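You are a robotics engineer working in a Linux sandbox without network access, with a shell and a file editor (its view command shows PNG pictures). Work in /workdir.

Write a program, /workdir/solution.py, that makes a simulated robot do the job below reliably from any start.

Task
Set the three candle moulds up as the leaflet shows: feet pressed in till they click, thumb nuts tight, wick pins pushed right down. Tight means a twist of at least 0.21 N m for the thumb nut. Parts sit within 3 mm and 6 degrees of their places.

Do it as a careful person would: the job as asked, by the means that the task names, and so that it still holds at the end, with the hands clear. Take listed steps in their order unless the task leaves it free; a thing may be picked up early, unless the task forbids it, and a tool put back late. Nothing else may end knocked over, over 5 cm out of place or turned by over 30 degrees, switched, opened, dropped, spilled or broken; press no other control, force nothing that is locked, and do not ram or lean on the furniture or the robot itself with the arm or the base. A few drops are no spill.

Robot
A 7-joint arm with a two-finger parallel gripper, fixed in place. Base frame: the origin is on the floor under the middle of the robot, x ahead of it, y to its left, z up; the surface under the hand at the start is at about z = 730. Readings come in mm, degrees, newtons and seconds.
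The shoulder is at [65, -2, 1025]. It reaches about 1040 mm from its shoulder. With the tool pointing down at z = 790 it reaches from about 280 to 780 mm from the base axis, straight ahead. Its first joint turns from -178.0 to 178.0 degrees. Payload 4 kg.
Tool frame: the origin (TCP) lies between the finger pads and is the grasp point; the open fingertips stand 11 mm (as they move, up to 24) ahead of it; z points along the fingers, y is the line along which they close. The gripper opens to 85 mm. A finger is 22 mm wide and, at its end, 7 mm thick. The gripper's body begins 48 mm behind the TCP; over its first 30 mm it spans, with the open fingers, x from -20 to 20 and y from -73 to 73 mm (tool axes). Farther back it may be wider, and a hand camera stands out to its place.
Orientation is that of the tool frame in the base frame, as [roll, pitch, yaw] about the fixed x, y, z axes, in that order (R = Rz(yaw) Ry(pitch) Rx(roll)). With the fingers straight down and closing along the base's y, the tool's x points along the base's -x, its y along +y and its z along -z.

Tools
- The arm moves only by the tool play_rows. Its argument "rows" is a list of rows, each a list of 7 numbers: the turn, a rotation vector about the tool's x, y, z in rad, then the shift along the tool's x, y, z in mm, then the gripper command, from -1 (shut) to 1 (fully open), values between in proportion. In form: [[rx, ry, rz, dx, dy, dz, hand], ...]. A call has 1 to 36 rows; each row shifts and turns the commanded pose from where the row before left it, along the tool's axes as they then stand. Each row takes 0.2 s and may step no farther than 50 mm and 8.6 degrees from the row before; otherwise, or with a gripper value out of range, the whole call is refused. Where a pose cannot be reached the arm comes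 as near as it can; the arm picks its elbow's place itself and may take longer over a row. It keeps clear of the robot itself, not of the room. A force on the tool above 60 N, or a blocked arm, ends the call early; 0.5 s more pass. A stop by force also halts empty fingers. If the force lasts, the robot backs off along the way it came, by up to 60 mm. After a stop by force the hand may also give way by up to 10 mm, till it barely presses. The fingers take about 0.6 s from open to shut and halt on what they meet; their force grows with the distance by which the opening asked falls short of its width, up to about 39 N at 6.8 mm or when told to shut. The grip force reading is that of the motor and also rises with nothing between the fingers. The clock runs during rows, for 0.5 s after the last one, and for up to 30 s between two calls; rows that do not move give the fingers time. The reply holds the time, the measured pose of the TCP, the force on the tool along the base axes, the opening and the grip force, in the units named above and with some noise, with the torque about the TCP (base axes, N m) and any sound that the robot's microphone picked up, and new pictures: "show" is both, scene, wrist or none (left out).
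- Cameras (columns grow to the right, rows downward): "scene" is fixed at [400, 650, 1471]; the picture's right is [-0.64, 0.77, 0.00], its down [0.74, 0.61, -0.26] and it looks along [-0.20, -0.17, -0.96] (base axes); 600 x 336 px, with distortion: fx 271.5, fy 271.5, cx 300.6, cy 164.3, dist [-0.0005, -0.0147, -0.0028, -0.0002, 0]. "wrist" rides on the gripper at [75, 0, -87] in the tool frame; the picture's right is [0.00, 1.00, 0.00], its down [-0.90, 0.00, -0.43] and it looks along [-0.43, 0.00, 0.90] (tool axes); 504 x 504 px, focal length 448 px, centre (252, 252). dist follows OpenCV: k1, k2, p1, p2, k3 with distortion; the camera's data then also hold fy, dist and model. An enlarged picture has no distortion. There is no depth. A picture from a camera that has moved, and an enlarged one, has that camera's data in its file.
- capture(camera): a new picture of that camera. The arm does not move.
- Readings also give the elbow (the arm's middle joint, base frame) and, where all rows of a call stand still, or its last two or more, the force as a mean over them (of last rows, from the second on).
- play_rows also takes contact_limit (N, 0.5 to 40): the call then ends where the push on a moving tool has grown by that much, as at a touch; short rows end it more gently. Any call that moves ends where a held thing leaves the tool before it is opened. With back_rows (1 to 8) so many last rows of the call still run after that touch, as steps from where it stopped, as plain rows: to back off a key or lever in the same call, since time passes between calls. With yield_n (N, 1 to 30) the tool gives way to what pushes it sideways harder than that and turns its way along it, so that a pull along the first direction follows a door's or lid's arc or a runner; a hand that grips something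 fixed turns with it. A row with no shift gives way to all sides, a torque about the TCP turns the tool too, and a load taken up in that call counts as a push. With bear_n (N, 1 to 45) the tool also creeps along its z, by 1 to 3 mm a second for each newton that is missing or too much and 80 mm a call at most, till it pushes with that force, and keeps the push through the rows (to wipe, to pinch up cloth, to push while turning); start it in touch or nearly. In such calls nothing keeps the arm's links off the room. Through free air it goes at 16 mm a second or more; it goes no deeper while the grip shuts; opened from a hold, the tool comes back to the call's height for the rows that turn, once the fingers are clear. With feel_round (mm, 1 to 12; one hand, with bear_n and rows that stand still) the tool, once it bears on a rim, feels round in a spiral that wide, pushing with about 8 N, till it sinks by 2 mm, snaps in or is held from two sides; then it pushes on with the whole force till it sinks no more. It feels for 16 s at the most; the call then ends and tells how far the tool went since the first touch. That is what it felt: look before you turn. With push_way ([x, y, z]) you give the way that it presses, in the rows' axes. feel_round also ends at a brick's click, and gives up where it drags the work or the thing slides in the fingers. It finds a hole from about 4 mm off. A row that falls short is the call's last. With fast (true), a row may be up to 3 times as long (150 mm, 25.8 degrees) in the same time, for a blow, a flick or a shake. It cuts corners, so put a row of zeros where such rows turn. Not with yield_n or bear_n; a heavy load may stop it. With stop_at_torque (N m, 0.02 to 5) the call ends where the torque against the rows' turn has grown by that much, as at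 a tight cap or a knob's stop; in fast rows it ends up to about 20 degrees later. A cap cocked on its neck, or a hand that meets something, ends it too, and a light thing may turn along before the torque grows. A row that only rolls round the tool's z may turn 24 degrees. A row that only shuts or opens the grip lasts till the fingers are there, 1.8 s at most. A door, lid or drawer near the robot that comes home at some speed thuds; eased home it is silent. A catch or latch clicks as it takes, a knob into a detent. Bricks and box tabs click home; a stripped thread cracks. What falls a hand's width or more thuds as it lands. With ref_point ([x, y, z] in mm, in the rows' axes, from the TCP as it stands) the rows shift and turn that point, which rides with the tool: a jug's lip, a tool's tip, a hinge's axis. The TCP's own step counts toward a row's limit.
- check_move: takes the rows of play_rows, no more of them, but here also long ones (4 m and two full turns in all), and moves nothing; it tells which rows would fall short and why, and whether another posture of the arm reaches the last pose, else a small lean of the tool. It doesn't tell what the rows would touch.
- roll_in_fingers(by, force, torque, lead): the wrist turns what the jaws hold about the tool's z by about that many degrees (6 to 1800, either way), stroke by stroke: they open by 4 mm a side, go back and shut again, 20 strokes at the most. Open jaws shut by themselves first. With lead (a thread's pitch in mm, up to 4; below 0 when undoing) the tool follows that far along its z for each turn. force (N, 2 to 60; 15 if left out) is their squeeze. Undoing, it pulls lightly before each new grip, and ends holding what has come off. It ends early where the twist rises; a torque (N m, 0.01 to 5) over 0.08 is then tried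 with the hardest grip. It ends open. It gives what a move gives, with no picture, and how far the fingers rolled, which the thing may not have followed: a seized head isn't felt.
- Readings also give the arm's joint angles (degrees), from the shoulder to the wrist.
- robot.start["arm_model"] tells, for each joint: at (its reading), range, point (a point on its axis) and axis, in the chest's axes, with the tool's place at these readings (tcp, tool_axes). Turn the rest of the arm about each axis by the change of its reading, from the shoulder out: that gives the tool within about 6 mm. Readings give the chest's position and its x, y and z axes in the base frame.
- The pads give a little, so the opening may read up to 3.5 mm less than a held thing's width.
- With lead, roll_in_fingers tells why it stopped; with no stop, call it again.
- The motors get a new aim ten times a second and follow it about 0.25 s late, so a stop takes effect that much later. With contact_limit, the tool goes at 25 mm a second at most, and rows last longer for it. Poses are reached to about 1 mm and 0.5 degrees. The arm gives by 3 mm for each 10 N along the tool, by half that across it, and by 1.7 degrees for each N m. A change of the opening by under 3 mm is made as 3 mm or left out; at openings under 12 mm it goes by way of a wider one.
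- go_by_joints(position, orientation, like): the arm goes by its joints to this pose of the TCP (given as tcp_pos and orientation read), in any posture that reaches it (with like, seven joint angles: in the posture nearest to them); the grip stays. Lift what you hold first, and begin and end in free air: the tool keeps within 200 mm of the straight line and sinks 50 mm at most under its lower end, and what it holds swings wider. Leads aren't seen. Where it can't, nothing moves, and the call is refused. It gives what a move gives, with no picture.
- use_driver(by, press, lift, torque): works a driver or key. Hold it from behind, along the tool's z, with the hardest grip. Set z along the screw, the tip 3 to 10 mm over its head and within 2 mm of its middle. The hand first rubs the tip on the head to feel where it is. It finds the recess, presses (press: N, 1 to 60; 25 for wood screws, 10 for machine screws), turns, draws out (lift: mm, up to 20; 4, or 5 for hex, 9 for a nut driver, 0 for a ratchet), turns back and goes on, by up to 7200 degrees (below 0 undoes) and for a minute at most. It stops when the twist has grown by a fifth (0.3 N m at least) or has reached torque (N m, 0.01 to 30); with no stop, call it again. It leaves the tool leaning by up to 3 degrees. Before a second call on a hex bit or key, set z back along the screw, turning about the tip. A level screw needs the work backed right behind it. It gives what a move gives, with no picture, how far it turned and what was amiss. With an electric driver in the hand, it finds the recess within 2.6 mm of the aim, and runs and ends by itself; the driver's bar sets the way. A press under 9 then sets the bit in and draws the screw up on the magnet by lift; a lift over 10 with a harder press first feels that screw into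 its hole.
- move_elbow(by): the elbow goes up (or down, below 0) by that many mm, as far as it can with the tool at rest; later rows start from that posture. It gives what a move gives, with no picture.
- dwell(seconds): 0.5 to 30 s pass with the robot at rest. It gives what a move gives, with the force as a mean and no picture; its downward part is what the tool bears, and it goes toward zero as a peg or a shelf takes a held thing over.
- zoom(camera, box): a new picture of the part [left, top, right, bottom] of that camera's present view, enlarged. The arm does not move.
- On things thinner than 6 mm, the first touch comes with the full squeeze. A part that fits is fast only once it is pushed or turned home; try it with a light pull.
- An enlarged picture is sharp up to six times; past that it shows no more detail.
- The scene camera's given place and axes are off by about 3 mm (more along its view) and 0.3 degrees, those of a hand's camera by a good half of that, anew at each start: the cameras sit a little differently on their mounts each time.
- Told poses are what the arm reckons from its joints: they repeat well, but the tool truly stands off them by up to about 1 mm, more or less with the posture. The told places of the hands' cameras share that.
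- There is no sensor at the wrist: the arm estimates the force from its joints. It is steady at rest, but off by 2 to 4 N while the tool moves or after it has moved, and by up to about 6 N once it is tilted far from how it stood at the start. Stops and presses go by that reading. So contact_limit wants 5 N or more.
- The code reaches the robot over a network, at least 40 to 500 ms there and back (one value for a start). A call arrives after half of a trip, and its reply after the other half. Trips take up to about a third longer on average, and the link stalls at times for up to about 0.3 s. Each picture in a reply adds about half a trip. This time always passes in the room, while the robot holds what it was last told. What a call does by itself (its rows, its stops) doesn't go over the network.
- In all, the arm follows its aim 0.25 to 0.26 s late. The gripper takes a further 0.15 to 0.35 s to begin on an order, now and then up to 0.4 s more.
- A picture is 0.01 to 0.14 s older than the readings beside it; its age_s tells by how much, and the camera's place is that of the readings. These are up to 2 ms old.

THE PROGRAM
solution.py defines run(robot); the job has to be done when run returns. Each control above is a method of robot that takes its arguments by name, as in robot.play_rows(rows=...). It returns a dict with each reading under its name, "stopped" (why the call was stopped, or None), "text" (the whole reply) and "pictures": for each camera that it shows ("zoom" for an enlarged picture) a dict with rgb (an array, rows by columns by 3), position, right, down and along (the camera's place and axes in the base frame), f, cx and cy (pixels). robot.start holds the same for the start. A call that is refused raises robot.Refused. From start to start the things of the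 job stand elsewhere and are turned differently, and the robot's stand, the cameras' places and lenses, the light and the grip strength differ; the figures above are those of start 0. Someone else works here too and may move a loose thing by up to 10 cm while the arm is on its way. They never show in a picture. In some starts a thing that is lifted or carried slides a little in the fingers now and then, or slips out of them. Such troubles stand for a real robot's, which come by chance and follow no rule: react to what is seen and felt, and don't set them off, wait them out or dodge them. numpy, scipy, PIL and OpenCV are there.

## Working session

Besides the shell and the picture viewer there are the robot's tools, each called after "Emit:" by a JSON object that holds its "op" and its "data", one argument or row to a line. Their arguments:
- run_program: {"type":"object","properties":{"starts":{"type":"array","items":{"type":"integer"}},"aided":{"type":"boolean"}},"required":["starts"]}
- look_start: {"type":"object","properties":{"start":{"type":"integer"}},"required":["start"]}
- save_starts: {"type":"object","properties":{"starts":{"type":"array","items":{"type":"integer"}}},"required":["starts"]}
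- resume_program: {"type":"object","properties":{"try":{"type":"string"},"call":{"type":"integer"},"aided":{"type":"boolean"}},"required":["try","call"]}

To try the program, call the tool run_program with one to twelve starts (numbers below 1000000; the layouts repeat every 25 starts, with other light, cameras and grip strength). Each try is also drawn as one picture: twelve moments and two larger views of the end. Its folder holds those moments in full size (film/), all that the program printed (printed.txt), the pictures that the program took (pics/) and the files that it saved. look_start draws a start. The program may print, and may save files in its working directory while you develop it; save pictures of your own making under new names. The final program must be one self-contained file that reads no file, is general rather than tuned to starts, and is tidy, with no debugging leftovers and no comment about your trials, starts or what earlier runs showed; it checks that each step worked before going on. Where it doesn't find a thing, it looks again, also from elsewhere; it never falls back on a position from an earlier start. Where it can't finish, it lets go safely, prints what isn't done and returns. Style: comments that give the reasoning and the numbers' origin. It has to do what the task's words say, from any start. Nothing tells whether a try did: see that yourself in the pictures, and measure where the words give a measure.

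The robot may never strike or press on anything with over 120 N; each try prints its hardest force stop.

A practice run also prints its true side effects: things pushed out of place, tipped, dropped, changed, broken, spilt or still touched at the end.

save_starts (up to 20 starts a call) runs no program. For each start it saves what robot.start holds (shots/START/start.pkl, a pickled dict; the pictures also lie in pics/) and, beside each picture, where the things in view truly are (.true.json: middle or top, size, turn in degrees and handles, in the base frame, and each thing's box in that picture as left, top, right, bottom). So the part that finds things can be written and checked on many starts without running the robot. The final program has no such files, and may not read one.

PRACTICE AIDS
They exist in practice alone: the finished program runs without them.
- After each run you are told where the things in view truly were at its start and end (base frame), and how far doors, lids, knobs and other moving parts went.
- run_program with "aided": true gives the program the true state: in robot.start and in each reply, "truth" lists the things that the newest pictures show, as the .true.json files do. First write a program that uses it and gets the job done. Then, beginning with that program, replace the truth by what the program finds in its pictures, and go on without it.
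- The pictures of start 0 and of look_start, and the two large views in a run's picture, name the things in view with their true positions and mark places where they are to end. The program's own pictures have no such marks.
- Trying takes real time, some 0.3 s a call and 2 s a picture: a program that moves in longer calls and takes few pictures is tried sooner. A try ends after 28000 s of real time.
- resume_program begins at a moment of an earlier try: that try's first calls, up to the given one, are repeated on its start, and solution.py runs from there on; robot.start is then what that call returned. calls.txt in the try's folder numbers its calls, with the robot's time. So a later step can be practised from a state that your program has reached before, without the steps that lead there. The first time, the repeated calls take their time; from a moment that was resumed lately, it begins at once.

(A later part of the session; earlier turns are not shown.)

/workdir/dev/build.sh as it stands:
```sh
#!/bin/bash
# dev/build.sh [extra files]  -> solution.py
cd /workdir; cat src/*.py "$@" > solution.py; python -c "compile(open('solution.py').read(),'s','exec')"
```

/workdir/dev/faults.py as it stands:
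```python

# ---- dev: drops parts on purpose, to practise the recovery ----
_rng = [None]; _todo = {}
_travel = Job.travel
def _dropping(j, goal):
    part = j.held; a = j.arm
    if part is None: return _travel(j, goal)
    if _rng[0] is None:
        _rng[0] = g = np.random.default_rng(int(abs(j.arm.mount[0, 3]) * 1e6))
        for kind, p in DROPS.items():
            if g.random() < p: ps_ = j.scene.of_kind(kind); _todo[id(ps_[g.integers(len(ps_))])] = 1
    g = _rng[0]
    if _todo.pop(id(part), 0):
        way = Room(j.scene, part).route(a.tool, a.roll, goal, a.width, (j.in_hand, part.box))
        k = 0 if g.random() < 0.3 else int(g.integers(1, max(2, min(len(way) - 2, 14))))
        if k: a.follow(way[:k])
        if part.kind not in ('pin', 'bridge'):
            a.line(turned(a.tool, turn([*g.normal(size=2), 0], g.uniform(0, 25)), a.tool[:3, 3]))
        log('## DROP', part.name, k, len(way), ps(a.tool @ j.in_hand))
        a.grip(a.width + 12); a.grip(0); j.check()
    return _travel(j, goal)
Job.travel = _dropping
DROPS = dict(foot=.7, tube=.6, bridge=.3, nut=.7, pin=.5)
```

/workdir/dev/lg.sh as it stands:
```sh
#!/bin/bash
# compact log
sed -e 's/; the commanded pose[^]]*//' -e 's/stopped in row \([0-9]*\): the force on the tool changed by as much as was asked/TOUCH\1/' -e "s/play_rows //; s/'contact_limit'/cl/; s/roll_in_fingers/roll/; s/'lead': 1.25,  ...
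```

Emit:
{"op": "resume_program", "data": {
  "try": "058_start260",
  "call": 333,
  "aided": false
}}

```text
start 260: the program ran to its end; ended at 1227 s after 259 calls; force stops 0; side effects: none; picture: runs/060_start260/film.png
truly, at the start (base frame, mm): square mould tube middle [660.0, 156.0, 779.0], turned 160.0 degrees; wick pin middle [654.0, 430.0, 799.0], turned -90.0 degrees; round mould tube middle [403.0, 183.0, 779.0], turned -102.0 degrees; wick pin middle [654.0, 371.0, 799.0], turned -90.0 degrees; six-sided mould tube middle [538.0, 123.0, 779.0], turned 139.0 degrees; wick pin middle [654.0, 309.0, 799.0], turned -90.0 degrees; wick bridge middle [448.0, 370.0, 746.0], turned -90.0 degrees; square mould foot middle [504.0, 630.0, 753.0], turned -33.0 degrees; round mould foot middle [617.0, 577.0, 753.0], turned -139.0 degrees; six-sided mould foot middle [376.0, 569.0, 753.0], turned 57.0 degrees; thumb nut middle [381.0, 411.0, 747.0], turned 139.0 degrees; thumb nut middle [353.0, 238.0, 747.0], turned -84.0 degrees; leaf cloth middle [684.0, -62.0, 751.0], its own corners [[585.0, -51.0, 740.0], [673.0, -29.0, 731.0], [839.0, 1.0, 740.0], [684.0, -172.0, 732.0]], 28% lying open
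truly, at the end (base frame, mm): square mould tube middle [550.0, 445.0, 808.0], turned -180.0 degrees; wick pin middle [550.0, 369.0, 822.0], turned -112.0 degrees; round mould tube middle [551.0, 370.0, 808.0], turned -11.0 degrees; wick pin middle [551.0, 445.0, 822.0], turned -91.0 degrees; six-sided mould tube middle [550.0, 295.0, 808.0], turned -150.0 degrees; wick pin middle [551.0, 294.0, 822.0], turned -90.0 degrees; wick bridge middle [551.0, 369.0, 855.0], turned 90.0 degrees; square mould foot middle [551.0, 445.0, 765.0], turned 0.0 degrees; round mould foot middle [550.0, 370.0, 765.0], turned -91.0 degrees; six-sided mould foot middle [550.0, 295.0, 765.0], turned -30.0 degrees; thumb nut middle [551.0, 494.0, 870.0], turned 45.0 degrees; thumb nut middle [550.0, 246.0, 870.0], turned 3.0 degrees; mould base plate middle [550.0, 370.0, 809.0], turned -90.0 degrees; candle mould board middle [520.0, 370.0, 754.0], turned -90.0 degrees; candle mould leaflet middle [865.0, 422.0, 863.0], turned -102.0 degrees; candle tin lid middle [780.0, 110.0, 737.0], turned -90.0 degrees
The moulds are set up.
```

```bash
cd /workdir && echo 'DROPS = dict(foot=.2, tube=.2, bridge=.1, nut=1, pin=.7)' > tmp/drops.py && dev/build.sh dev/hooks.py dev/faults.py tmp/drops.py; grep -c truth dev/hooks.py
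```

```text
2
```

Emit:
{"op": "run_program", "data": {
  "starts": [500,502,503,507,509,512,514,517,519,523],
  "aided": true
}}

```text
start 500: the program ran to its end; ended at 1838 s after 736 calls; force stops 0; side effects: none; picture: runs/061_start500/film.png
truly, at the start (base frame, mm): square mould tube middle [485.0, 109.0, 779.0], turned -176.0 degrees; wick pin middle [554.0, 380.0, 799.0], turned -90.0 degrees; round mould tube middle [341.0, 170.0, 779.0], turned -133.0 degrees; wick pin middle [554.0, 321.0, 799.0], turned -90.0 degrees; six-sided mould tube middle [396.0, 65.0, 779.0], turned 32.0 degrees; wick pin middle [554.0, 259.0, 799.0], turned -90.0 degrees; wick bridge middle [358.0, 354.0, 746.0], turned -89.0 degrees; square mould foot middle [268.0, 366.0, 753.0], turned 44.0 degrees; round mould foot middle [562.0, 523.0, 753.0], turned 95.0 degrees; six-sided mould foot middle [239.0, 531.0, 751.0], turned -163.0 degrees; thumb nut middle [260.0, 435.0, 747.0], turned -118.0 degrees; thumb nut middle [260.0, 181.0, 747.0], turned 99.0 degrees; mould base plate middle [450.0, 320.0, 809.0], turned -90.0 degrees; candle mould board middle [420.0, 320.0, 754.0], turned -90.0 degrees; candle tin lid middle [680.0, 60.0, 737.0], turned -90.0 degrees
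truly, at the end (base frame, mm): square mould tube middle [450.0, 395.0, 808.0], turned -90.0 degrees; wick pin middle [613.0, 172.0, 735.0], turned -32.0 degrees; round mould tube middle [450.0, 320.0, 808.0], turned -45.0 degrees; wick pin middle [451.0, 395.0, 822.0], turned -88.0 degrees; six-sided mould tube middle [450.0, 246.0, 808.0], turned 90.0 degrees; wick pin middle [451.0, 244.0, 822.0], turned -96.0 degrees; wick bridge middle [451.0, 320.0, 855.0], turned -90.0 degrees; square mould foot middle [450.0, 395.0, 765.0], turned 1.0 degrees; round mould foot middle [450.0, 320.0, 765.0], turned -177.0 degrees; six-sided mould foot middle [450.0, 245.0, 765.0], turned -90.0 degrees; thumb nut middle [450.0, 196.0, 870.0], turned -172.0 degrees; thumb nut middle [450.0, 444.0, 870.0], turned 53.0 degrees; mould base plate middle [450.0, 320.0, 809.0], turned -90.0 degrees; candle mould board middle [420.0, 320.0, 754.0], turned -90.0 degrees; candle tin lid middle [680.0, 60.0, 737.0], turned -90.0 degrees; candle mould leaflet middle [750.0, 371.0, 863.0], turned -95.0 degrees
Trouble: the square tube slipped out.
Trouble: the thumb nut slipped out.
Trouble: the wick pin slipped out.
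Trouble: there is no room to take the wick pin.
Trouble: there is no room to take the wick pin.
Trouble: there is no room to take the wick pin.
Trouble: there is no room to take the wick pin.
Trouble: there is no room to take the wick pin.
Trouble: there is no room to take the wick pin.
Trouble: there is no room to take the wick pin.
Trouble: there is no room to take the wick pin.
Trouble: there is no room to take the wick pin.
Not done. Still left: 1 wick pin to fit.

start 502: the program ran to its end; ended at 1389 s after 650 calls; force stops 0; side effects: none; picture: runs/061_start502/film.png
truly, at the start (base frame, mm): square mould tube middle [340.0, 17.0, 751.0], turned -162.0 degrees; wick pin middle [554.0, 430.0, 799.0], turned -90.0 degrees; round mould tube middle [419.0, 169.0, 779.0], turned 166.0 degrees; wick pin middle [554.0, 371.0, 799.0], turned -90.0 degrees; six-sided mould tube middle [257.0, 309.0, 779.0], turned -74.0 degrees; wick pin middle [554.0, 309.0, 799.0], turned -90.0 degrees; wick bridge middle [348.0, 370.0, 746.0], turned -90.0 degrees; square mould foot middle [442.0, 557.0, 753.0], turned -54.0 degrees; round mould foot middle [443.0, 652.0, 753.0], turned -156.0 degrees; six-sided mould foot middle [360.0, 643.0, 753.0], turned -107.0 degrees; thumb nut middle [242.0, 466.0, 742.0], turned -110.0 degrees; thumb nut middle [259.0, 216.0, 747.0], turned -90.0 degrees; mould base plate middle [450.0, 370.0, 809.0], turned -90.0 degrees; candle mould board middle [420.0, 370.0, 754.0], turned -90.0 degrees
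truly, at the end (base frame, mm): square mould tube middle [451.0, 445.0, 808.0], turned -90.0 degrees; round mould tube middle [451.0, 369.0, 808.0], turned 153.0 degrees; wick pin middle [451.0, 369.0, 822.0], turned -1.0 degrees; six-sided mould tube middle [450.0, 295.0, 808.0], turned -30.0 degrees; wick pin middle [451.0, 295.0, 822.0], turned 2.0 degrees; wick bridge middle [451.0, 369.0, 855.0], turned -90.0 degrees; square mould foot middle [451.0, 445.0, 765.0], turned -90.0 degrees; round mould foot middle [451.0, 370.0, 765.0], turned -112.0 degrees; six-sided mould foot middle [451.0, 295.0, 765.0], turned 30.0 degrees; thumb nut middle [450.0, 246.0, 870.0], turned 19.0 degrees; thumb nut middle [451.0, 494.0, 870.0], turned -35.0 degrees; mould base plate middle [451.0, 370.0, 809.0], turned -90.0 degrees; candle mould board middle [420.0, 370.0, 754.0], turned -90.0 degrees; candle mould leaflet middle [768.0, 379.0, 863.0], turned -85.0 degrees; candle tin lid middle [680.0, 110.0, 737.0], turned -90.0 degrees
Trouble: the thumb nut slipped out.
Trouble: the thumb nut slipped out.
The moulds are set up.

start 503: the program ran to its end; ended at 1155 s after 554 calls; force stops 0; side effects: none; picture: runs/061_start503/film.png
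truly, at the start (base frame, mm): square mould tube middle [363.0, 38.0, 779.0], turned 63.0 degrees; wick pin middle [604.0, 380.0, 799.0], turned -90.0 degrees; round mould tube middle [313.0, 158.0, 779.0], turned 29.0 degrees; wick pin middle [604.0, 321.0, 799.0], turned -90.0 degrees; six-sided mould tube middle [533.0, 113.0, 779.0], turned 108.0 degrees; wick pin middle [604.0, 259.0, 799.0], turned -90.0 degrees; wick bridge middle [398.0, 320.0, 746.0], turned -90.0 degrees; square mould foot middle [305.0, 622.0, 751.0], turned 35.0 degrees; round mould foot middle [309.0, 454.0, 753.0], turned 140.0 degrees; six-sided mould foot middle [550.0, 575.0, 753.0], turned -165.0 degrees; thumb nut middle [335.0, 390.0, 747.0], turned -90.0 degrees; thumb nut middle [309.0, 227.0, 747.0], turned -132.0 degrees; mould base plate middle [500.0, 320.0, 809.0], turned -90.0 degrees; candle mould board middle [470.0, 320.0, 754.0], turned -90.0 degrees; candle tin lid middle [730.0, 60.0, 737.0], turned -90.0 degrees; leaf cloth middle [634.0, -112.0, 751.0], its own corners [[535.0, -100.0, 740.0], [623.0, -79.0, 731.0], [789.0, -49.0, 740.0], [634.0, -222.0, 732.0]], 28% lying open
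truly, at the end (base frame, mm): square mould tube middle [500.0, 395.0, 808.0], turned 90.0 degrees; wick pin middle [501.0, 320.0, 822.0], turned 64.0 degrees; round mould tube middle [500.0, 320.0, 808.0], turned 130.0 degrees; wick pin middle [500.0, 396.0, 822.0], turned -67.0 degrees; six-sided mould tube middle [500.0, 245.0, 808.0], turned -90.0 degrees; wick pin middle [500.0, 245.0, 822.0], turned 59.0 degrees; wick bridge middle [500.0, 320.0, 855.0], turned -90.0 degrees; square mould foot middle [500.0, 395.0, 765.0], turned 0.0 degrees; round mould foot middle [500.0, 320.0, 765.0], turned 120.0 degrees; six-sided mould foot middle [500.0, 245.0, 765.0], turned 90.0 degrees; thumb nut middle [500.0, 444.0, 870.0], turned -37.0 degrees; thumb nut middle [500.0, 196.0, 870.0], turned -92.0 degrees; mould base plate middle [500.0, 320.0, 809.0], turned -90.0 degrees; candle mould board middle [470.0, 320.0, 754.0], turned -90.0 degrees; candle mould leaflet middle [796.0, 356.0, 863.0], turned -79.0 degrees; candle tin lid middle [730.0, 60.0, 737.0], turned -90.0 degrees
Trouble: the thumb nut slipped out.
The moulds are set up.

start 507: the program ran to its end; ended at 1999 s after 786 calls; force stops 0; side effects: none; picture: runs/061_start507/film.png
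truly, at the start (base frame, mm): square mould tube middle [615.0, 161.0, 779.0], turned -41.0 degrees; wick pin middle [604.0, 430.0, 799.0], turned -90.0 degrees; round mould tube middle [538.0, 143.0, 779.0], turned 94.0 degrees; wick pin middle [604.0, 371.0, 799.0], turned -90.0 degrees; six-sided mould tube middle [474.0, 97.0, 779.0], turned 87.0 degrees; wick pin middle [604.0, 309.0, 799.0], turned -90.0 degrees; wick bridge middle [398.0, 370.0, 746.0], turned -90.0 degrees; square mould foot middle [594.0, 612.0, 753.0], turned 46.0 degrees; round mould foot middle [471.0, 671.0, 751.0], turned -156.0 degrees; six-sided mould foot middle [383.0, 601.0, 753.0], turned -149.0 degrees; thumb nut middle [335.0, 440.0, 747.0], turned -90.0 degrees; thumb nut middle [313.0, 280.0, 747.0], turned -73.0 degrees; leaf cloth middle [634.0, -62.0, 751.0], its own corners [[535.0, -50.0, 740.0], [623.0, -29.0, 731.0], [789.0, 1.0, 740.0], [634.0, -172.0, 732.0]], 28% lying open
truly, at the end (base frame, mm): square mould tube middle [500.0, 445.0, 808.0], turned 0.0 degrees; wick pin middle [501.0, 295.0, 822.0], turned -135.0 degrees; round mould tube middle [500.0, 370.0, 808.0], turned 156.0 degrees; wick pin middle [542.0, 234.0, 744.0], turned -25.0 degrees; six-sided mould tube middle [500.0, 295.0, 808.0], turned 150.0 degrees; wick pin middle [500.0, 444.0, 822.0], turned -67.0 degrees; wick bridge middle [500.0, 369.0, 855.0], turned -90.0 degrees; square mould foot middle [500.0, 445.0, 765.0], turned 90.0 degrees; round mould foot middle [500.0, 370.0, 765.0], turned 38.0 degrees; six-sided mould foot middle [500.0, 295.0, 765.0], turned 150.0 degrees; thumb nut middle [500.0, 494.0, 870.0], turned -64.0 degrees; thumb nut middle [500.0, 246.0, 870.0],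 turned 3.0 degrees; mould base plate middle [500.0, 370.0, 809.0], turned -90.0 degrees; candle mould board middle [470.0, 370.0, 754.0], turned -90.0 degrees; candle mould leaflet middle [805.0, 389.0, 863.0], turned -95.0 degrees
Trouble: the square foot slipped out.
Trouble: the thumb nut slipped out.
Trouble: the wick pin slipped out.
Trouble: there is no room to take the wick pin.
Trouble: there is no room to take the wick pin.
Trouble: there is no room to take the wick pin.
Trouble: there is no room to take the wick pin.
Trouble: there is no room to take the wick pin.
Trouble: there is no room to take the wick pin.
Trouble: there is no room to take the wick pin.
Trouble: there is no room to take the wick pin.
Trouble: there is no room to take the wick pin.
Not done. Still left: 1 wick pin to fit.

start 509: the program ran to its end; ended at 1670 s after 621 calls; force stops 0; side effects: none; picture: runs/061_start509/film.png
truly, at the start (base frame, mm): square mould tube middle [568.0, 227.0, 779.0], turned -36.0 degrees; wick pin middle [554.0, 430.0, 799.0], turned -90.0 degrees; round mould tube middle [305.0, 35.0, 753.0], turned 0.0 degrees; wick pin middle [554.0, 371.0, 799.0], turned -90.0 degrees; six-sided mould tube middle [437.0, 182.0, 779.0], turned 18.0 degrees; wick pin middle [554.0, 309.0, 799.0], turned -90.0 degrees; wick bridge middle [348.0, 370.0, 746.0], turned -90.0 degrees; square mould foot middle [442.0, 559.0, 753.0], turned -114.0 degrees; round mould foot middle [447.0, 642.0, 753.0], turned -8.0 degrees; six-sided mould foot middle [274.0, 419.0, 753.0], turned 99.0 degrees; thumb nut middle [253.0, 523.0, 747.0], turned 4.0 degrees; thumb nut middle [279.0, 324.0, 747.0], turned 11.0 degrees; mould base plate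 middle [450.0, 370.0, 809.0], turned -90.0 degrees; candle mould board middle [420.0, 370.0, 754.0], turned -90.0 degrees
truly, at the end (base frame, mm): square mould tube middle [450.0, 445.0, 808.0], turned 90.0 degrees; wick pin middle [554.0, 429.0, 799.0], turned -90.0 degrees; round mould tube middle [450.0, 369.0, 808.0], turned -172.0 degrees; wick pin middle [554.0, 371.0, 799.0], turned -90.0 degrees; six-sided mould tube middle [450.0, 294.0, 808.0], turned 30.0 degrees; wick pin middle [554.0, 309.0, 799.0], turned -90.0 degrees; wick bridge middle [449.0, 370.0, 855.0], turned -90.0 degrees; square mould foot middle [450.0, 445.0, 765.0], turned 90.0 degrees; round mould foot middle [450.0, 370.0, 765.0], turned 26.0 degrees; six-sided mould foot middle [450.0, 295.0, 765.0], turned 30.0 degrees; thumb nut middle [450.0, 246.0, 870.0], turned 147.0 degrees; thumb nut middle [399.0, 380.0, 754.0], turned 121.0 degrees; mould base plate middle [450.0, 370.0, 809.0], turned -90.0 degrees; candle mould board middle [420.0, 370.0, 754.0], turned -90.0 degrees
Trouble: the thumb nut slipped out.
Trouble: there is no room to take the thumb nut.
Trouble: there is no room to take the thumb nut.
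Trouble: there is no room to take the thumb nut.
Trouble: there is no room to take the thumb nut.
Trouble: there is no room to take the thumb nut.
Trouble: there is no room to take the thumb nut.
Trouble: there is no room to take the thumb nut.
Trouble: there is no room to take the thumb nut.
Trouble: there is no room to take the thumb nut.
Not done. Still left: 1 thumb nut to fit, 3 wick pins to fit, the thumb nuts to tighten.

start 512: the program ran to its end; ended at 1224 s after 584 calls; force stops 0; side effects: none; picture: runs/061_start512/film.png
truly, at the start (base frame, mm): square mould tube middle [533.0, 154.0, 779.0], turned 37.0 degrees; wick pin middle [554.0, 480.0, 799.0], turned -90.0 degrees; round mould tube middle [289.0, 434.0, 779.0], turned -176.0 degrees; wick pin middle [554.0, 421.0, 799.0], turned -90.0 degrees; six-sided mould tube middle [326.0, 231.0, 779.0], turned 129.0 degrees; wick pin middle [554.0, 359.0, 799.0], turned -90.0 degrees; wick bridge middle [352.0, 438.0, 746.0], turned 85.0 degrees; square mould foot middle [451.0, 667.0, 753.0], turned -13.0 degrees; round mould foot middle [560.0, 650.0, 753.0], turned -15.0 degrees; six-sided mould foot middle [273.0, 641.0, 753.0], turned -62.0 degrees; thumb nut middle [296.0, 520.0, 747.0], turned 151.0 degrees; thumb nut middle [252.0, 332.0, 747.0], turned 75.0 degrees
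truly, at the end (base frame, mm): square mould tube middle [451.0, 495.0, 808.0], turned 90.0 degrees; wick pin middle [451.0, 419.0, 822.0], turned 109.0 degrees; round mould tube middle [451.0, 420.0, 808.0], turned -83.0 degrees; wick pin middle [451.0, 495.0, 822.0], turned -90.0 degrees; six-sided mould tube middle [451.0, 344.0, 808.0], turned -150.0 degrees; wick pin middle [451.0, 345.0, 822.0], turned 68.0 degrees; wick bridge middle [451.0, 420.0, 855.0], turned 90.0 degrees; square mould foot middle [451.0, 495.0, 765.0], turned 0.0 degrees; round mould foot middle [451.0, 420.0, 765.0], turned 165.0 degrees; six-sided mould foot middle [450.0, 345.0, 765.0], turned -150.0 degrees; thumb nut middle [451.0, 544.0, 870.0], turned 168.0 degrees; thumb nut middle [450.0, 296.0, 870.0], turned 155.0 degrees; mould base plate middle [451.0, 420.0, 809.0], turned -90.0 degrees; candle mould board middle [420.0, 420.0, 754.0], turned -90.0 degrees; candle mould leaflet middle [758.0, 436.0, 863.0], turned -81.0 degrees; candle tin lid middle [680.0, 160.0, 737.0], turned -90.0 degrees
Trouble: the thumb nut slipped out.
The moulds are set up.

start 514: the program ran to its end; ended at 1360 s after 679 calls; force stops 0; side effects: none; picture: runs/061_start514/film.png
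truly, at the start (base frame, mm): square mould tube middle [585.0, 133.0, 779.0], turned -151.0 degrees; wick pin middle [554.0, 430.0, 799.0], turned -90.0 degrees; round mould tube middle [494.0, 113.0, 779.0], turned -116.0 degrees; wick pin middle [554.0, 371.0, 799.0], turned -90.0 degrees; six-sided mould tube middle [351.0, 62.0, 776.0], turned 81.0 degrees; wick pin middle [554.0, 309.0, 799.0], turned -90.0 degrees; wick bridge middle [348.0, 370.0, 746.0], turned -90.0 degrees; square mould foot middle [420.0, 595.0, 753.0], turned -90.0 degrees; round mould foot middle [499.0, 629.0, 753.0], turned 76.0 degrees; six-sided mould foot middle [331.0, 563.0, 753.0], turned 127.0 degrees; thumb nut middle [266.0, 477.0, 747.0], turned 18.0 degrees; thumb nut middle [241.0, 307.0, 741.0], turned -116.0 degrees
truly, at the end (base frame, mm): square mould tube middle [450.0, 445.0, 808.0], turned -90.0 degrees; wick pin middle [451.0, 295.0, 822.0], turned 5.0 degrees; round mould tube middle [451.0, 369.0, 808.0], turned -17.0 degrees; wick pin middle [451.0, 445.0, 822.0], turned -132.0 degrees; six-sided mould tube middle [450.0, 295.0, 808.0], turned 150.0 degrees; wick pin middle [452.0, 370.0, 822.0], turned -10.0 degrees; wick bridge middle [451.0, 370.0, 855.0], turned -90.0 degrees; square mould foot middle [451.0, 445.0, 765.0], turned -1.0 degrees; round mould foot middle [450.0, 370.0, 765.0], turned 125.0 degrees; six-sided mould foot middle [450.0, 295.0, 765.0], turned 90.0 degrees; thumb nut middle [450.0, 246.0, 870.0], turned 7.0 degrees; thumb nut middle [451.0, 494.0, 870.0], turned 170.0 degrees; mould base plate middle [450.0, 370.0, 809.0], turned -90.0 degrees; candle mould board middle [420.0, 370.0, 754.0], turned -90.0 degrees; candle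 mould leaflet middle [762.0, 448.0, 863.0], turned -85.0 degrees; candle tin lid middle [680.0, 110.0, 737.0], turned -90.0 degrees
Trouble: the views of the base plate don't agree.
Trouble: the six-sided foot slipped out.
Trouble: the thumb nut slipped out.
Trouble: the wick pin slipped out.
The moulds are set up.

start 517: the program ran to its end; ended at 1551 s after 715 calls; force stops 0; side effects: none; picture: runs/061_start517/film.png
truly, at the start (base frame, mm): square mould tube middle [696.0, -108.0, 779.0], turned -81.0 degrees; wick pin middle [704.0, 130.0, 799.0], turned -90.0 degrees; round mould tube middle [472.0, -129.0, 779.0], turned -57.0 degrees; wick pin middle [704.0, 71.0, 799.0], turned -90.0 degrees; six-sided mould tube middle [778.0, -184.0, 763.0], turned 101.0 degrees; wick pin middle [704.0, 9.0, 799.0], turned -90.0 degrees; wick bridge middle [498.0, 70.0, 746.0], turned -90.0 degrees; square mould foot middle [551.0, 251.0, 753.0], turned 171.0 degrees; round mould foot middle [415.0, 262.0, 753.0], turned 35.0 degrees; six-sided mould foot middle [457.0, 346.0, 753.0], turned 82.0 degrees; thumb nut middle [422.0, 144.0, 747.0], turned -74.0 degrees; thumb nut middle [421.0, -2.0, 747.0], turned 28.0 degrees
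truly, at the end (base frame, mm): square mould tube middle [596.0, 144.0, 808.0], turned 1.0 degrees; round mould tube middle [596.0, 68.0, 808.0], turned -144.0 degrees; wick pin middle [597.0, 69.0, 822.0], turned -88.0 degrees; six-sided mould tube middle [598.0, -7.0, 808.0], turned -29.0 degrees; wick pin middle [598.0, -7.0, 822.0], turned -89.0 degrees; wick bridge middle [597.0, 68.0, 855.0], turned 91.0 degrees; square mould foot middle [595.0, 144.0, 765.0], turned -89.0 degrees; round mould foot middle [597.0, 69.0, 765.0], turned -54.0 degrees; six-sided mould foot middle [598.0, -6.0, 765.0], turned -29.0 degrees; thumb nut middle [594.0, 193.0, 870.0], turned -58.0 degrees; thumb nut middle [599.0, -55.0, 870.0], turned 162.0 degrees; mould base plate middle [597.0, 69.0, 809.0], turned -89.0 degrees; candle mould board middle [570.0, 70.0, 754.0], turned -90.0 degrees; candle mould leaflet middle [891.0, 96.0, 863.0], turned -93.0 degrees; candle tin lid middle [830.0, -190.0, 737.0], turned -90.0 degrees
Trouble: the six-sided tube slipped out.
Trouble: the bridge slipped out.
Trouble: the thumb nut slipped out.
Trouble: the thumb nut slipped out.
Trouble: the wick pin slipped out.
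The moulds are set up.

start 519: the program ran to its end; ended at 1626 s after 728 calls; force stops 0; side effects: none; picture: runs/061_start519/film.png
truly, at the start (base frame, mm): square mould tube middle [587.0, 103.0, 779.0], turned 106.0 degrees; wick pin middle [554.0, 430.0, 799.0], turned -90.0 degrees; round mould tube middle [276.0, 227.0, 779.0], turned 80.0 degrees; wick pin middle [554.0, 371.0, 799.0], turned -90.0 degrees; six-sided mould tube middle [346.0, 176.0, 779.0], turned 92.0 degrees; wick pin middle [554.0, 309.0, 799.0], turned -90.0 degrees; wick bridge middle [348.0, 370.0, 746.0], turned -90.0 degrees; square mould foot middle [448.0, 638.0, 753.0], turned 162.0 degrees; round mould foot middle [399.0, 565.0, 753.0], turned -170.0 degrees; six-sided mould foot middle [338.0, 651.0, 753.0], turned -2.0 degrees; thumb nut middle [285.0, 574.0, 747.0], turned 52.0 degrees; thumb nut middle [306.0, 325.0, 747.0], turned 168.0 degrees; candle mould board middle [420.0, 370.0, 754.0], turned -90.0 degrees; mould base plate middle [450.0, 370.0, 809.0], turned -90.0 degrees
truly, at the end (base frame, mm): square mould tube middle [451.0, 445.0, 808.0], turned 180.0 degrees; round mould tube middle [450.0, 370.0, 808.0], turned 177.0 degrees; wick pin middle [540.0, 456.0, 750.0], turned 115.0 degrees; six-sided mould tube middle [450.0, 295.0, 808.0], turned 90.0 degrees; wick pin middle [451.0, 296.0, 822.0], turned 67.0 degrees; wick bridge middle [451.0, 370.0, 855.0], turned -90.0 degrees; square mould foot middle [451.0, 445.0, 765.0], turned -90.0 degrees; round mould foot middle [450.0, 370.0, 765.0], turned -152.0 degrees; six-sided mould foot middle [450.0, 295.0, 765.0], turned -91.0 degrees; thumb nut middle [451.0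, 494.0, 870.0], turned 174.0 degrees; mould base plate middle [450.0, 370.0, 809.0], turned -90.0 degrees; candle mould board middle [420.0, 370.0, 754.0], turned -90.0 degrees; candle mould leaflet middle [706.0, 435.0, 863.0], turned -91.0 degrees
Trouble: the round foot slipped out.
Trouble: the thumb nut slipped out.
Trouble: the wick pin slipped out.
Trouble: there is no room to take the wick pin.
Trouble: there is no room to take the wick pin.
Trouble: there is no room to take the wick pin.
Trouble: there is no room to take the wick pin.
Trouble: there is no room to take the wick pin.
Trouble: there is no room to take the wick pin.
Trouble: there is no room to take the wick pin.
Trouble: there is no room to take the wick pin.
Trouble: there is no room to take the wick pin.
Not done. Still left: 1 wick pin to fit.

start 523: the program ran to its end; ended at 1389 s after 630 calls; force stops 0; side effects: none; picture: runs/061_start523/film.png
truly, at the start (base frame, mm): square mould tube middle [447.0, 229.0, 779.0], turned 108.0 degrees; wick pin middle [554.0, 480.0, 799.0], turned -90.0 degrees; round mould tube middle [276.0, 223.0, 779.0], turned 74.0 degrees; wick pin middle [554.0, 421.0, 799.0], turned -90.0 degrees; six-sided mould tube middle [367.0, 203.0, 779.0], turned -142.0 degrees; wick pin middle [554.0, 359.0, 799.0], turned -90.0 degrees; wick bridge middle [348.0, 420.0, 746.0], turned -90.0 degrees; square mould foot middle [546.0, 666.0, 753.0], turned 25.0 degrees; round mould foot middle [300.0, 706.0, 753.0], turned -14.0 degrees; six-sided mould foot middle [313.0, 610.0, 753.0], turned 66.0 degrees; thumb nut middle [239.0, 550.0, 741.0], turned -151.0 degrees; thumb nut middle [259.0, 348.0, 747.0], turned -3.0 degrees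; mould base plate middle [450.0, 420.0, 809.0], turned -90.0 degrees; candle mould board middle [420.0, 420.0, 754.0], turned -90.0 degrees; leaf cloth middle [584.0, -12.0, 751.0], its own corners [[485.0, 0.0, 740.0], [573.0, 21.0, 731.0], [739.0, 51.0, 740.0], [584.0, -122.0, 732.0]], 28% lying open; candle tin lid middle [680.0, 160.0, 737.0], turned -90.0 degrees
truly, at the end (base frame, mm): square mould tube middle [450.0, 495.0, 808.0], turned 90.0 degrees; wick pin middle [450.0, 420.0, 822.0], turned -57.0 degrees; round mould tube middle [450.0, 420.0, 808.0], turned 38.0 degrees; wick pin middle [450.0, 495.0, 822.0], turned -89.0 degrees; six-sided mould tube middle [450.0, 344.0, 808.0], turned -150.0 degrees; wick pin middle [450.0, 344.0, 822.0], turned -71.0 degrees; wick bridge middle [450.0, 419.0, 855.0], turned -90.0 degrees; square mould foot middle [450.0, 495.0, 765.0], turned 90.0 degrees; round mould foot middle [450.0, 420.0, 765.0], turned 0.0 degrees; six-sided mould foot middle [450.0, 345.0, 765.0], turned -150.0 degrees; thumb nut middle [450.0, 296.0, 870.0], turned -153.0 degrees; thumb nut middle [450.0, 544.0, 870.0], turned -97.0 degrees; mould base plate middle [450.0, 420.0, 809.0], turned -90.0 degrees; candle mould board middle [420.0, 420.0, 754.0], turned -90.0 degrees; candle mould leaflet middle [771.0, 454.0, 863.0], turned -86.0 degrees
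Trouble: the round tube slipped out.
Trouble: the thumb nut slipped out.
The moulds are set up.
```

```bash
cd /workdir && cat runs/0{26,27,29,35,43,57,58}_*/printed.txt | grep -o "the .* slipped out" | sed 's/square \|round \|six-sided //' | sort | uniq -c; for s in 500 507 519 509; do echo "--- $s"; dev/lg.sh 061_start$s 170 | grep -A9 -E "DROP (wick|thumb)" | tail -12; done; dev/lg.sh 061_start514 170 | head -12
```

```text
      1 the bridge slipped out
     14 the foot slipped out
      3 the thumb nut slipped out
     10 the tube slipped out
--- 500
 343 674 glide miss [-0.06 0.08 2.1 ] 0.39
--
 524 1137 ## DROP wick pin 7 29 [539.6 371.6 894.9] y-73.8 t1.1
 525 1138 * {} [538.7, 370.5, 1023.5] F [1.1, 0.7, 1.5] w 26.8 [heard: thud]
 526 1140 !! TROUBLE Trouble(the wick pin slipped out) check:1527 < _dropping:2248 < hover:1789 < put_in:1855 < install:1939 < finish:2078 < attend_to:2062
 532 1148 find wick pin 2 [(0.86, [620, 449, 735], 87)] 3s [v74, v75]
 532 1148 !! TROUBLE Cornered(there is no room to take the wick pin) choose:1735 < take:1744 < install:1933 < finish:2078 < attend_to:2062
 537 1182 find wick pin 2 [(0.87, [620, 450, 734], 87)] 1s [v76, v77]
 537 1182 !! TROUBLE Cornered(there is no room to take the wick pin) choose:1735 < take:1744 < install:1933 < finish:2078 < attend_to:2062
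 554 1234 find wick pin 8 [(0.64, [620, 449, 733], 85), (0.64, [620, 449, 733], 85), (0.57, [431, 186, 818], 1), (0.45, [608, 447, 773], 50)] 28s 
 558 1257 find wick pin 2 [(0.63, [620, 450, 734], 86), (0.63, [620, 450, 734], 86), (0.63, [620, 450, 734], 86), (0.63, [620, 450, 734], 86)] 12s [v78, v79]
 562 1271 find wick pin 2 [(0.63, [620, 449, 735], 87), (0.62, [620, 449, 735], 87), (0.62, [620, 449, 735], 87), (0.62, [620, 449, 735], 87)] 20s [v80, v81]
--- 507
 355 714 grasp (0.0, 7.5, 1.0, 0.0, 0.0) direct lean 4
--
 590 1294 ## DROP wick pin 3 10 [599.4 367.2 894.4] y-111.6 t1.1
 591 1295 * {} [598.5, 368.7, 1022.3] F [-0.5, -1.9, 0.4] w 26.2 [heard: thud]
 592 1296 !! TROUBLE Trouble(the wick pin slipped out) check:1527 < _dropping:2248 < hover:1789 < put_in:1855 < install:1939 < finish:2078 < attend_to:2062
 598 1305 find wick pin 2 [(0.79, [558, 389, 745], 88)] 3s [v84, v85]
 598 1305 !! TROUBLE Cornered(there is no room to take the wick pin) choose:1735 < take:1744 < install:1933 < finish:2078 < attend_to:2062
 605 1347 * {cl: 10} [559.5, 428.3, 771.1] F [0.5, -0.1, 2.8] w 0.0 [TOUCH3]
 613 1359 find wick pin 2 [(0.8, [553, 399, 743], 86)] 1s [v86, v87]
 613 1359 !! TROUBLE Cornered(there is no room to take the wick pin) choose:1735 < take:1744 < install:1933 < finish:2078 < attend_to:2062
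 630 1414 find wick pin 8 [(0.62, [552, 398, 746], 89), (0.62, [552, 398, 746], 89), (0.62, [552, 398, 746], 89), (0.62, [552, 398, 746], 89)] 26s 
 634 1436 find wick pin 2 [(0.59, [553, 398, 744], 87), (0.59, [553, 398, 744], 87), (0.59, [553, 398, 743], 87), (0.59, [553, 398, 744], 87)] 17s [v88, v89]
--- 519
 351 638 glide miss [0.13 0.58 1.72] 0.39
--
 498 1026 ## DROP wick pin 5 11 [529.3 389.3 894. ] y-91.9 t1.0
 499 1027 * {} [526.6, 389.5, 1022.3] F [0.3, 0.1, -0.3] w 26.8 [heard: thud]
 500 1028 !! TROUBLE Trouble(the wick pin slipped out) check:1527 < _dropping:2248 < hover:1789 < put_in:1855 < install:1939 < finish:2078 < attend_to:2062
 506 1036 find wick pin 2 [(0.85, [540, 456, 750], 94)] 3s [v67, v68]
 506 1036 !! TROUBLE Cornered(there is no room to take the wick pin) choose:1735 < take:1744 < install:1933 < finish:2078 < attend_to:2062
 511 1053 find wick pin 2 [(0.85, [540, 456, 750], 94)] 0s [v69, v70]
 511 1053 !! TROUBLE Cornered(there is no room to take the wick pin) choose:1735 < take:1744 < install:1933 < finish:2078 < attend_to:2062
 528 1085 find wick pin 8 [(0.56, [540, 456, 750], 95), (0.41, [436, 348, 818], 0), (0.37, [212, 658, 740], 93), (0.36, [569, 401, 801], 18)] 25s 
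 532 1108 find wick pin 2 [(0.58, [540, 456, 751], 95), (0.58, [540, 456, 751], 95), (0.58, [540, 456, 751], 95), (0.57, [540, 456, 751], 95)] 14s [v71, v72]
 536 1122 find wick pin 2 [(0.38, [209, 715, 736], 89), (0.37, [186, 745, 788], 176), (0.37, [186, 745, 788], 176), (0.36, [202, 706, 788], 17)] 14s [v73, v74]
--- 509
 271 515 ## DROP thumb nut 11 19 [373.3 415. 911. ] y53.9 t5.1
 272 517 * {} [372.7, 417.3, 938.2] F [-1.1, 0.7, -0.8] w 41.3 [heard: thud]
 273 518 !! TROUBLE Trouble(the thumb nut slipped out) check:1527 < _dropping:2248 < hover:1789 < put_in:1855 < install:1939 < finish:2078 < attend_to:2062
 280 529 find thumb nut 2 [(0.62, [253, 520, 763], 0), (0.59, [253, 520, 763], 0), (0.55, [393, 378, 755], 88), (0.55, [393, 378, 755], 88)] 4s [v40, v41]
 280 529 grasp (0.0, 0.0, 0.0, 0.0, 0.0) direct lean 0
 283 541 gate thumb nut 0.16 moved [0.1 0.5 0. ] tilt 0.0 v42
 287 549 find thumb nut 2 [(0.56, [252, 524, 747], 0), (0.56, [252, 524, 747], 0), (0.56, [252, 524, 747], 0), (0.55, [252, 524, 747], 0)] 2s [v43, v44]
 287 549 !! TROUBLE Cornered(there is no room to take the thumb nut) choose:1735 < take:1744 < install:1933 < finish:2078 < attend_to:2062
 292 577 find thumb nut 2 [(0.53, [252, 524, 747], 0), (0.52, [252, 524, 747], 0), (0.5, [252, 524, 747], 0), (0.5, [252, 524, 747], 0)] 2s [v45, v46]
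 292 577 !! TROUBLE Cornered(there is no room to take the thumb nut) choose:1735 < take:1744 < install:1933 < finish:2078 < attend_to:2062
 3 6 flat 0.84 [448.8 372.1 739. ] y-89.4 t0.0
 5 11 flat 0.91 [448. 371.5 739. ] y-89.6 t0.0
 32 61 flat 0.94 [449.1 369.6 739. ] y-89.9 t0.0
 34 65 flat 0.92 [449.7 369.6 739. ] y-89.9 t0.0
 58 107 flat 0.55 [420.4 370.3 730. ] y-89.7 t0.0
 58 107 find round foot 8 [(0.76, [497, 629, 753], 0)] 2s 
 58 107 find wick pin 8 [(0.75, [553, 372, 799], 1)] 2s 
 58 107 find wick pin 8 [(0.67, [554, 309, 800], 1), (0.66, [554, 309, 800], 1), (0.57, [552, 430, 799], 0), (0.51, [568, 305, 792], 175)] 67s 
 58 107 find wick pin 8 [(0.67, [554, 309, 800], 1), (0.66, [554, 309, 800], 1), (0.57, [552, 430, 799], 0), (0.51, [568, 305, 792], 175)] 19s 
 58 107 find thumb nut 8 [(0.71, [241, 308, 740], 37)] 1s 
 58 107 find thumb nut 8 [(0.56, [266, 477, 747], 0), (0.55, [266, 477, 747], 0), (0.54, [266, 477, 747], 0), (0.53, [266, 477, 747], 0)] 6s 
 58 107 find six-sided foot 8 [(0.76, [330, 563, 753], 0)] 1s 
```

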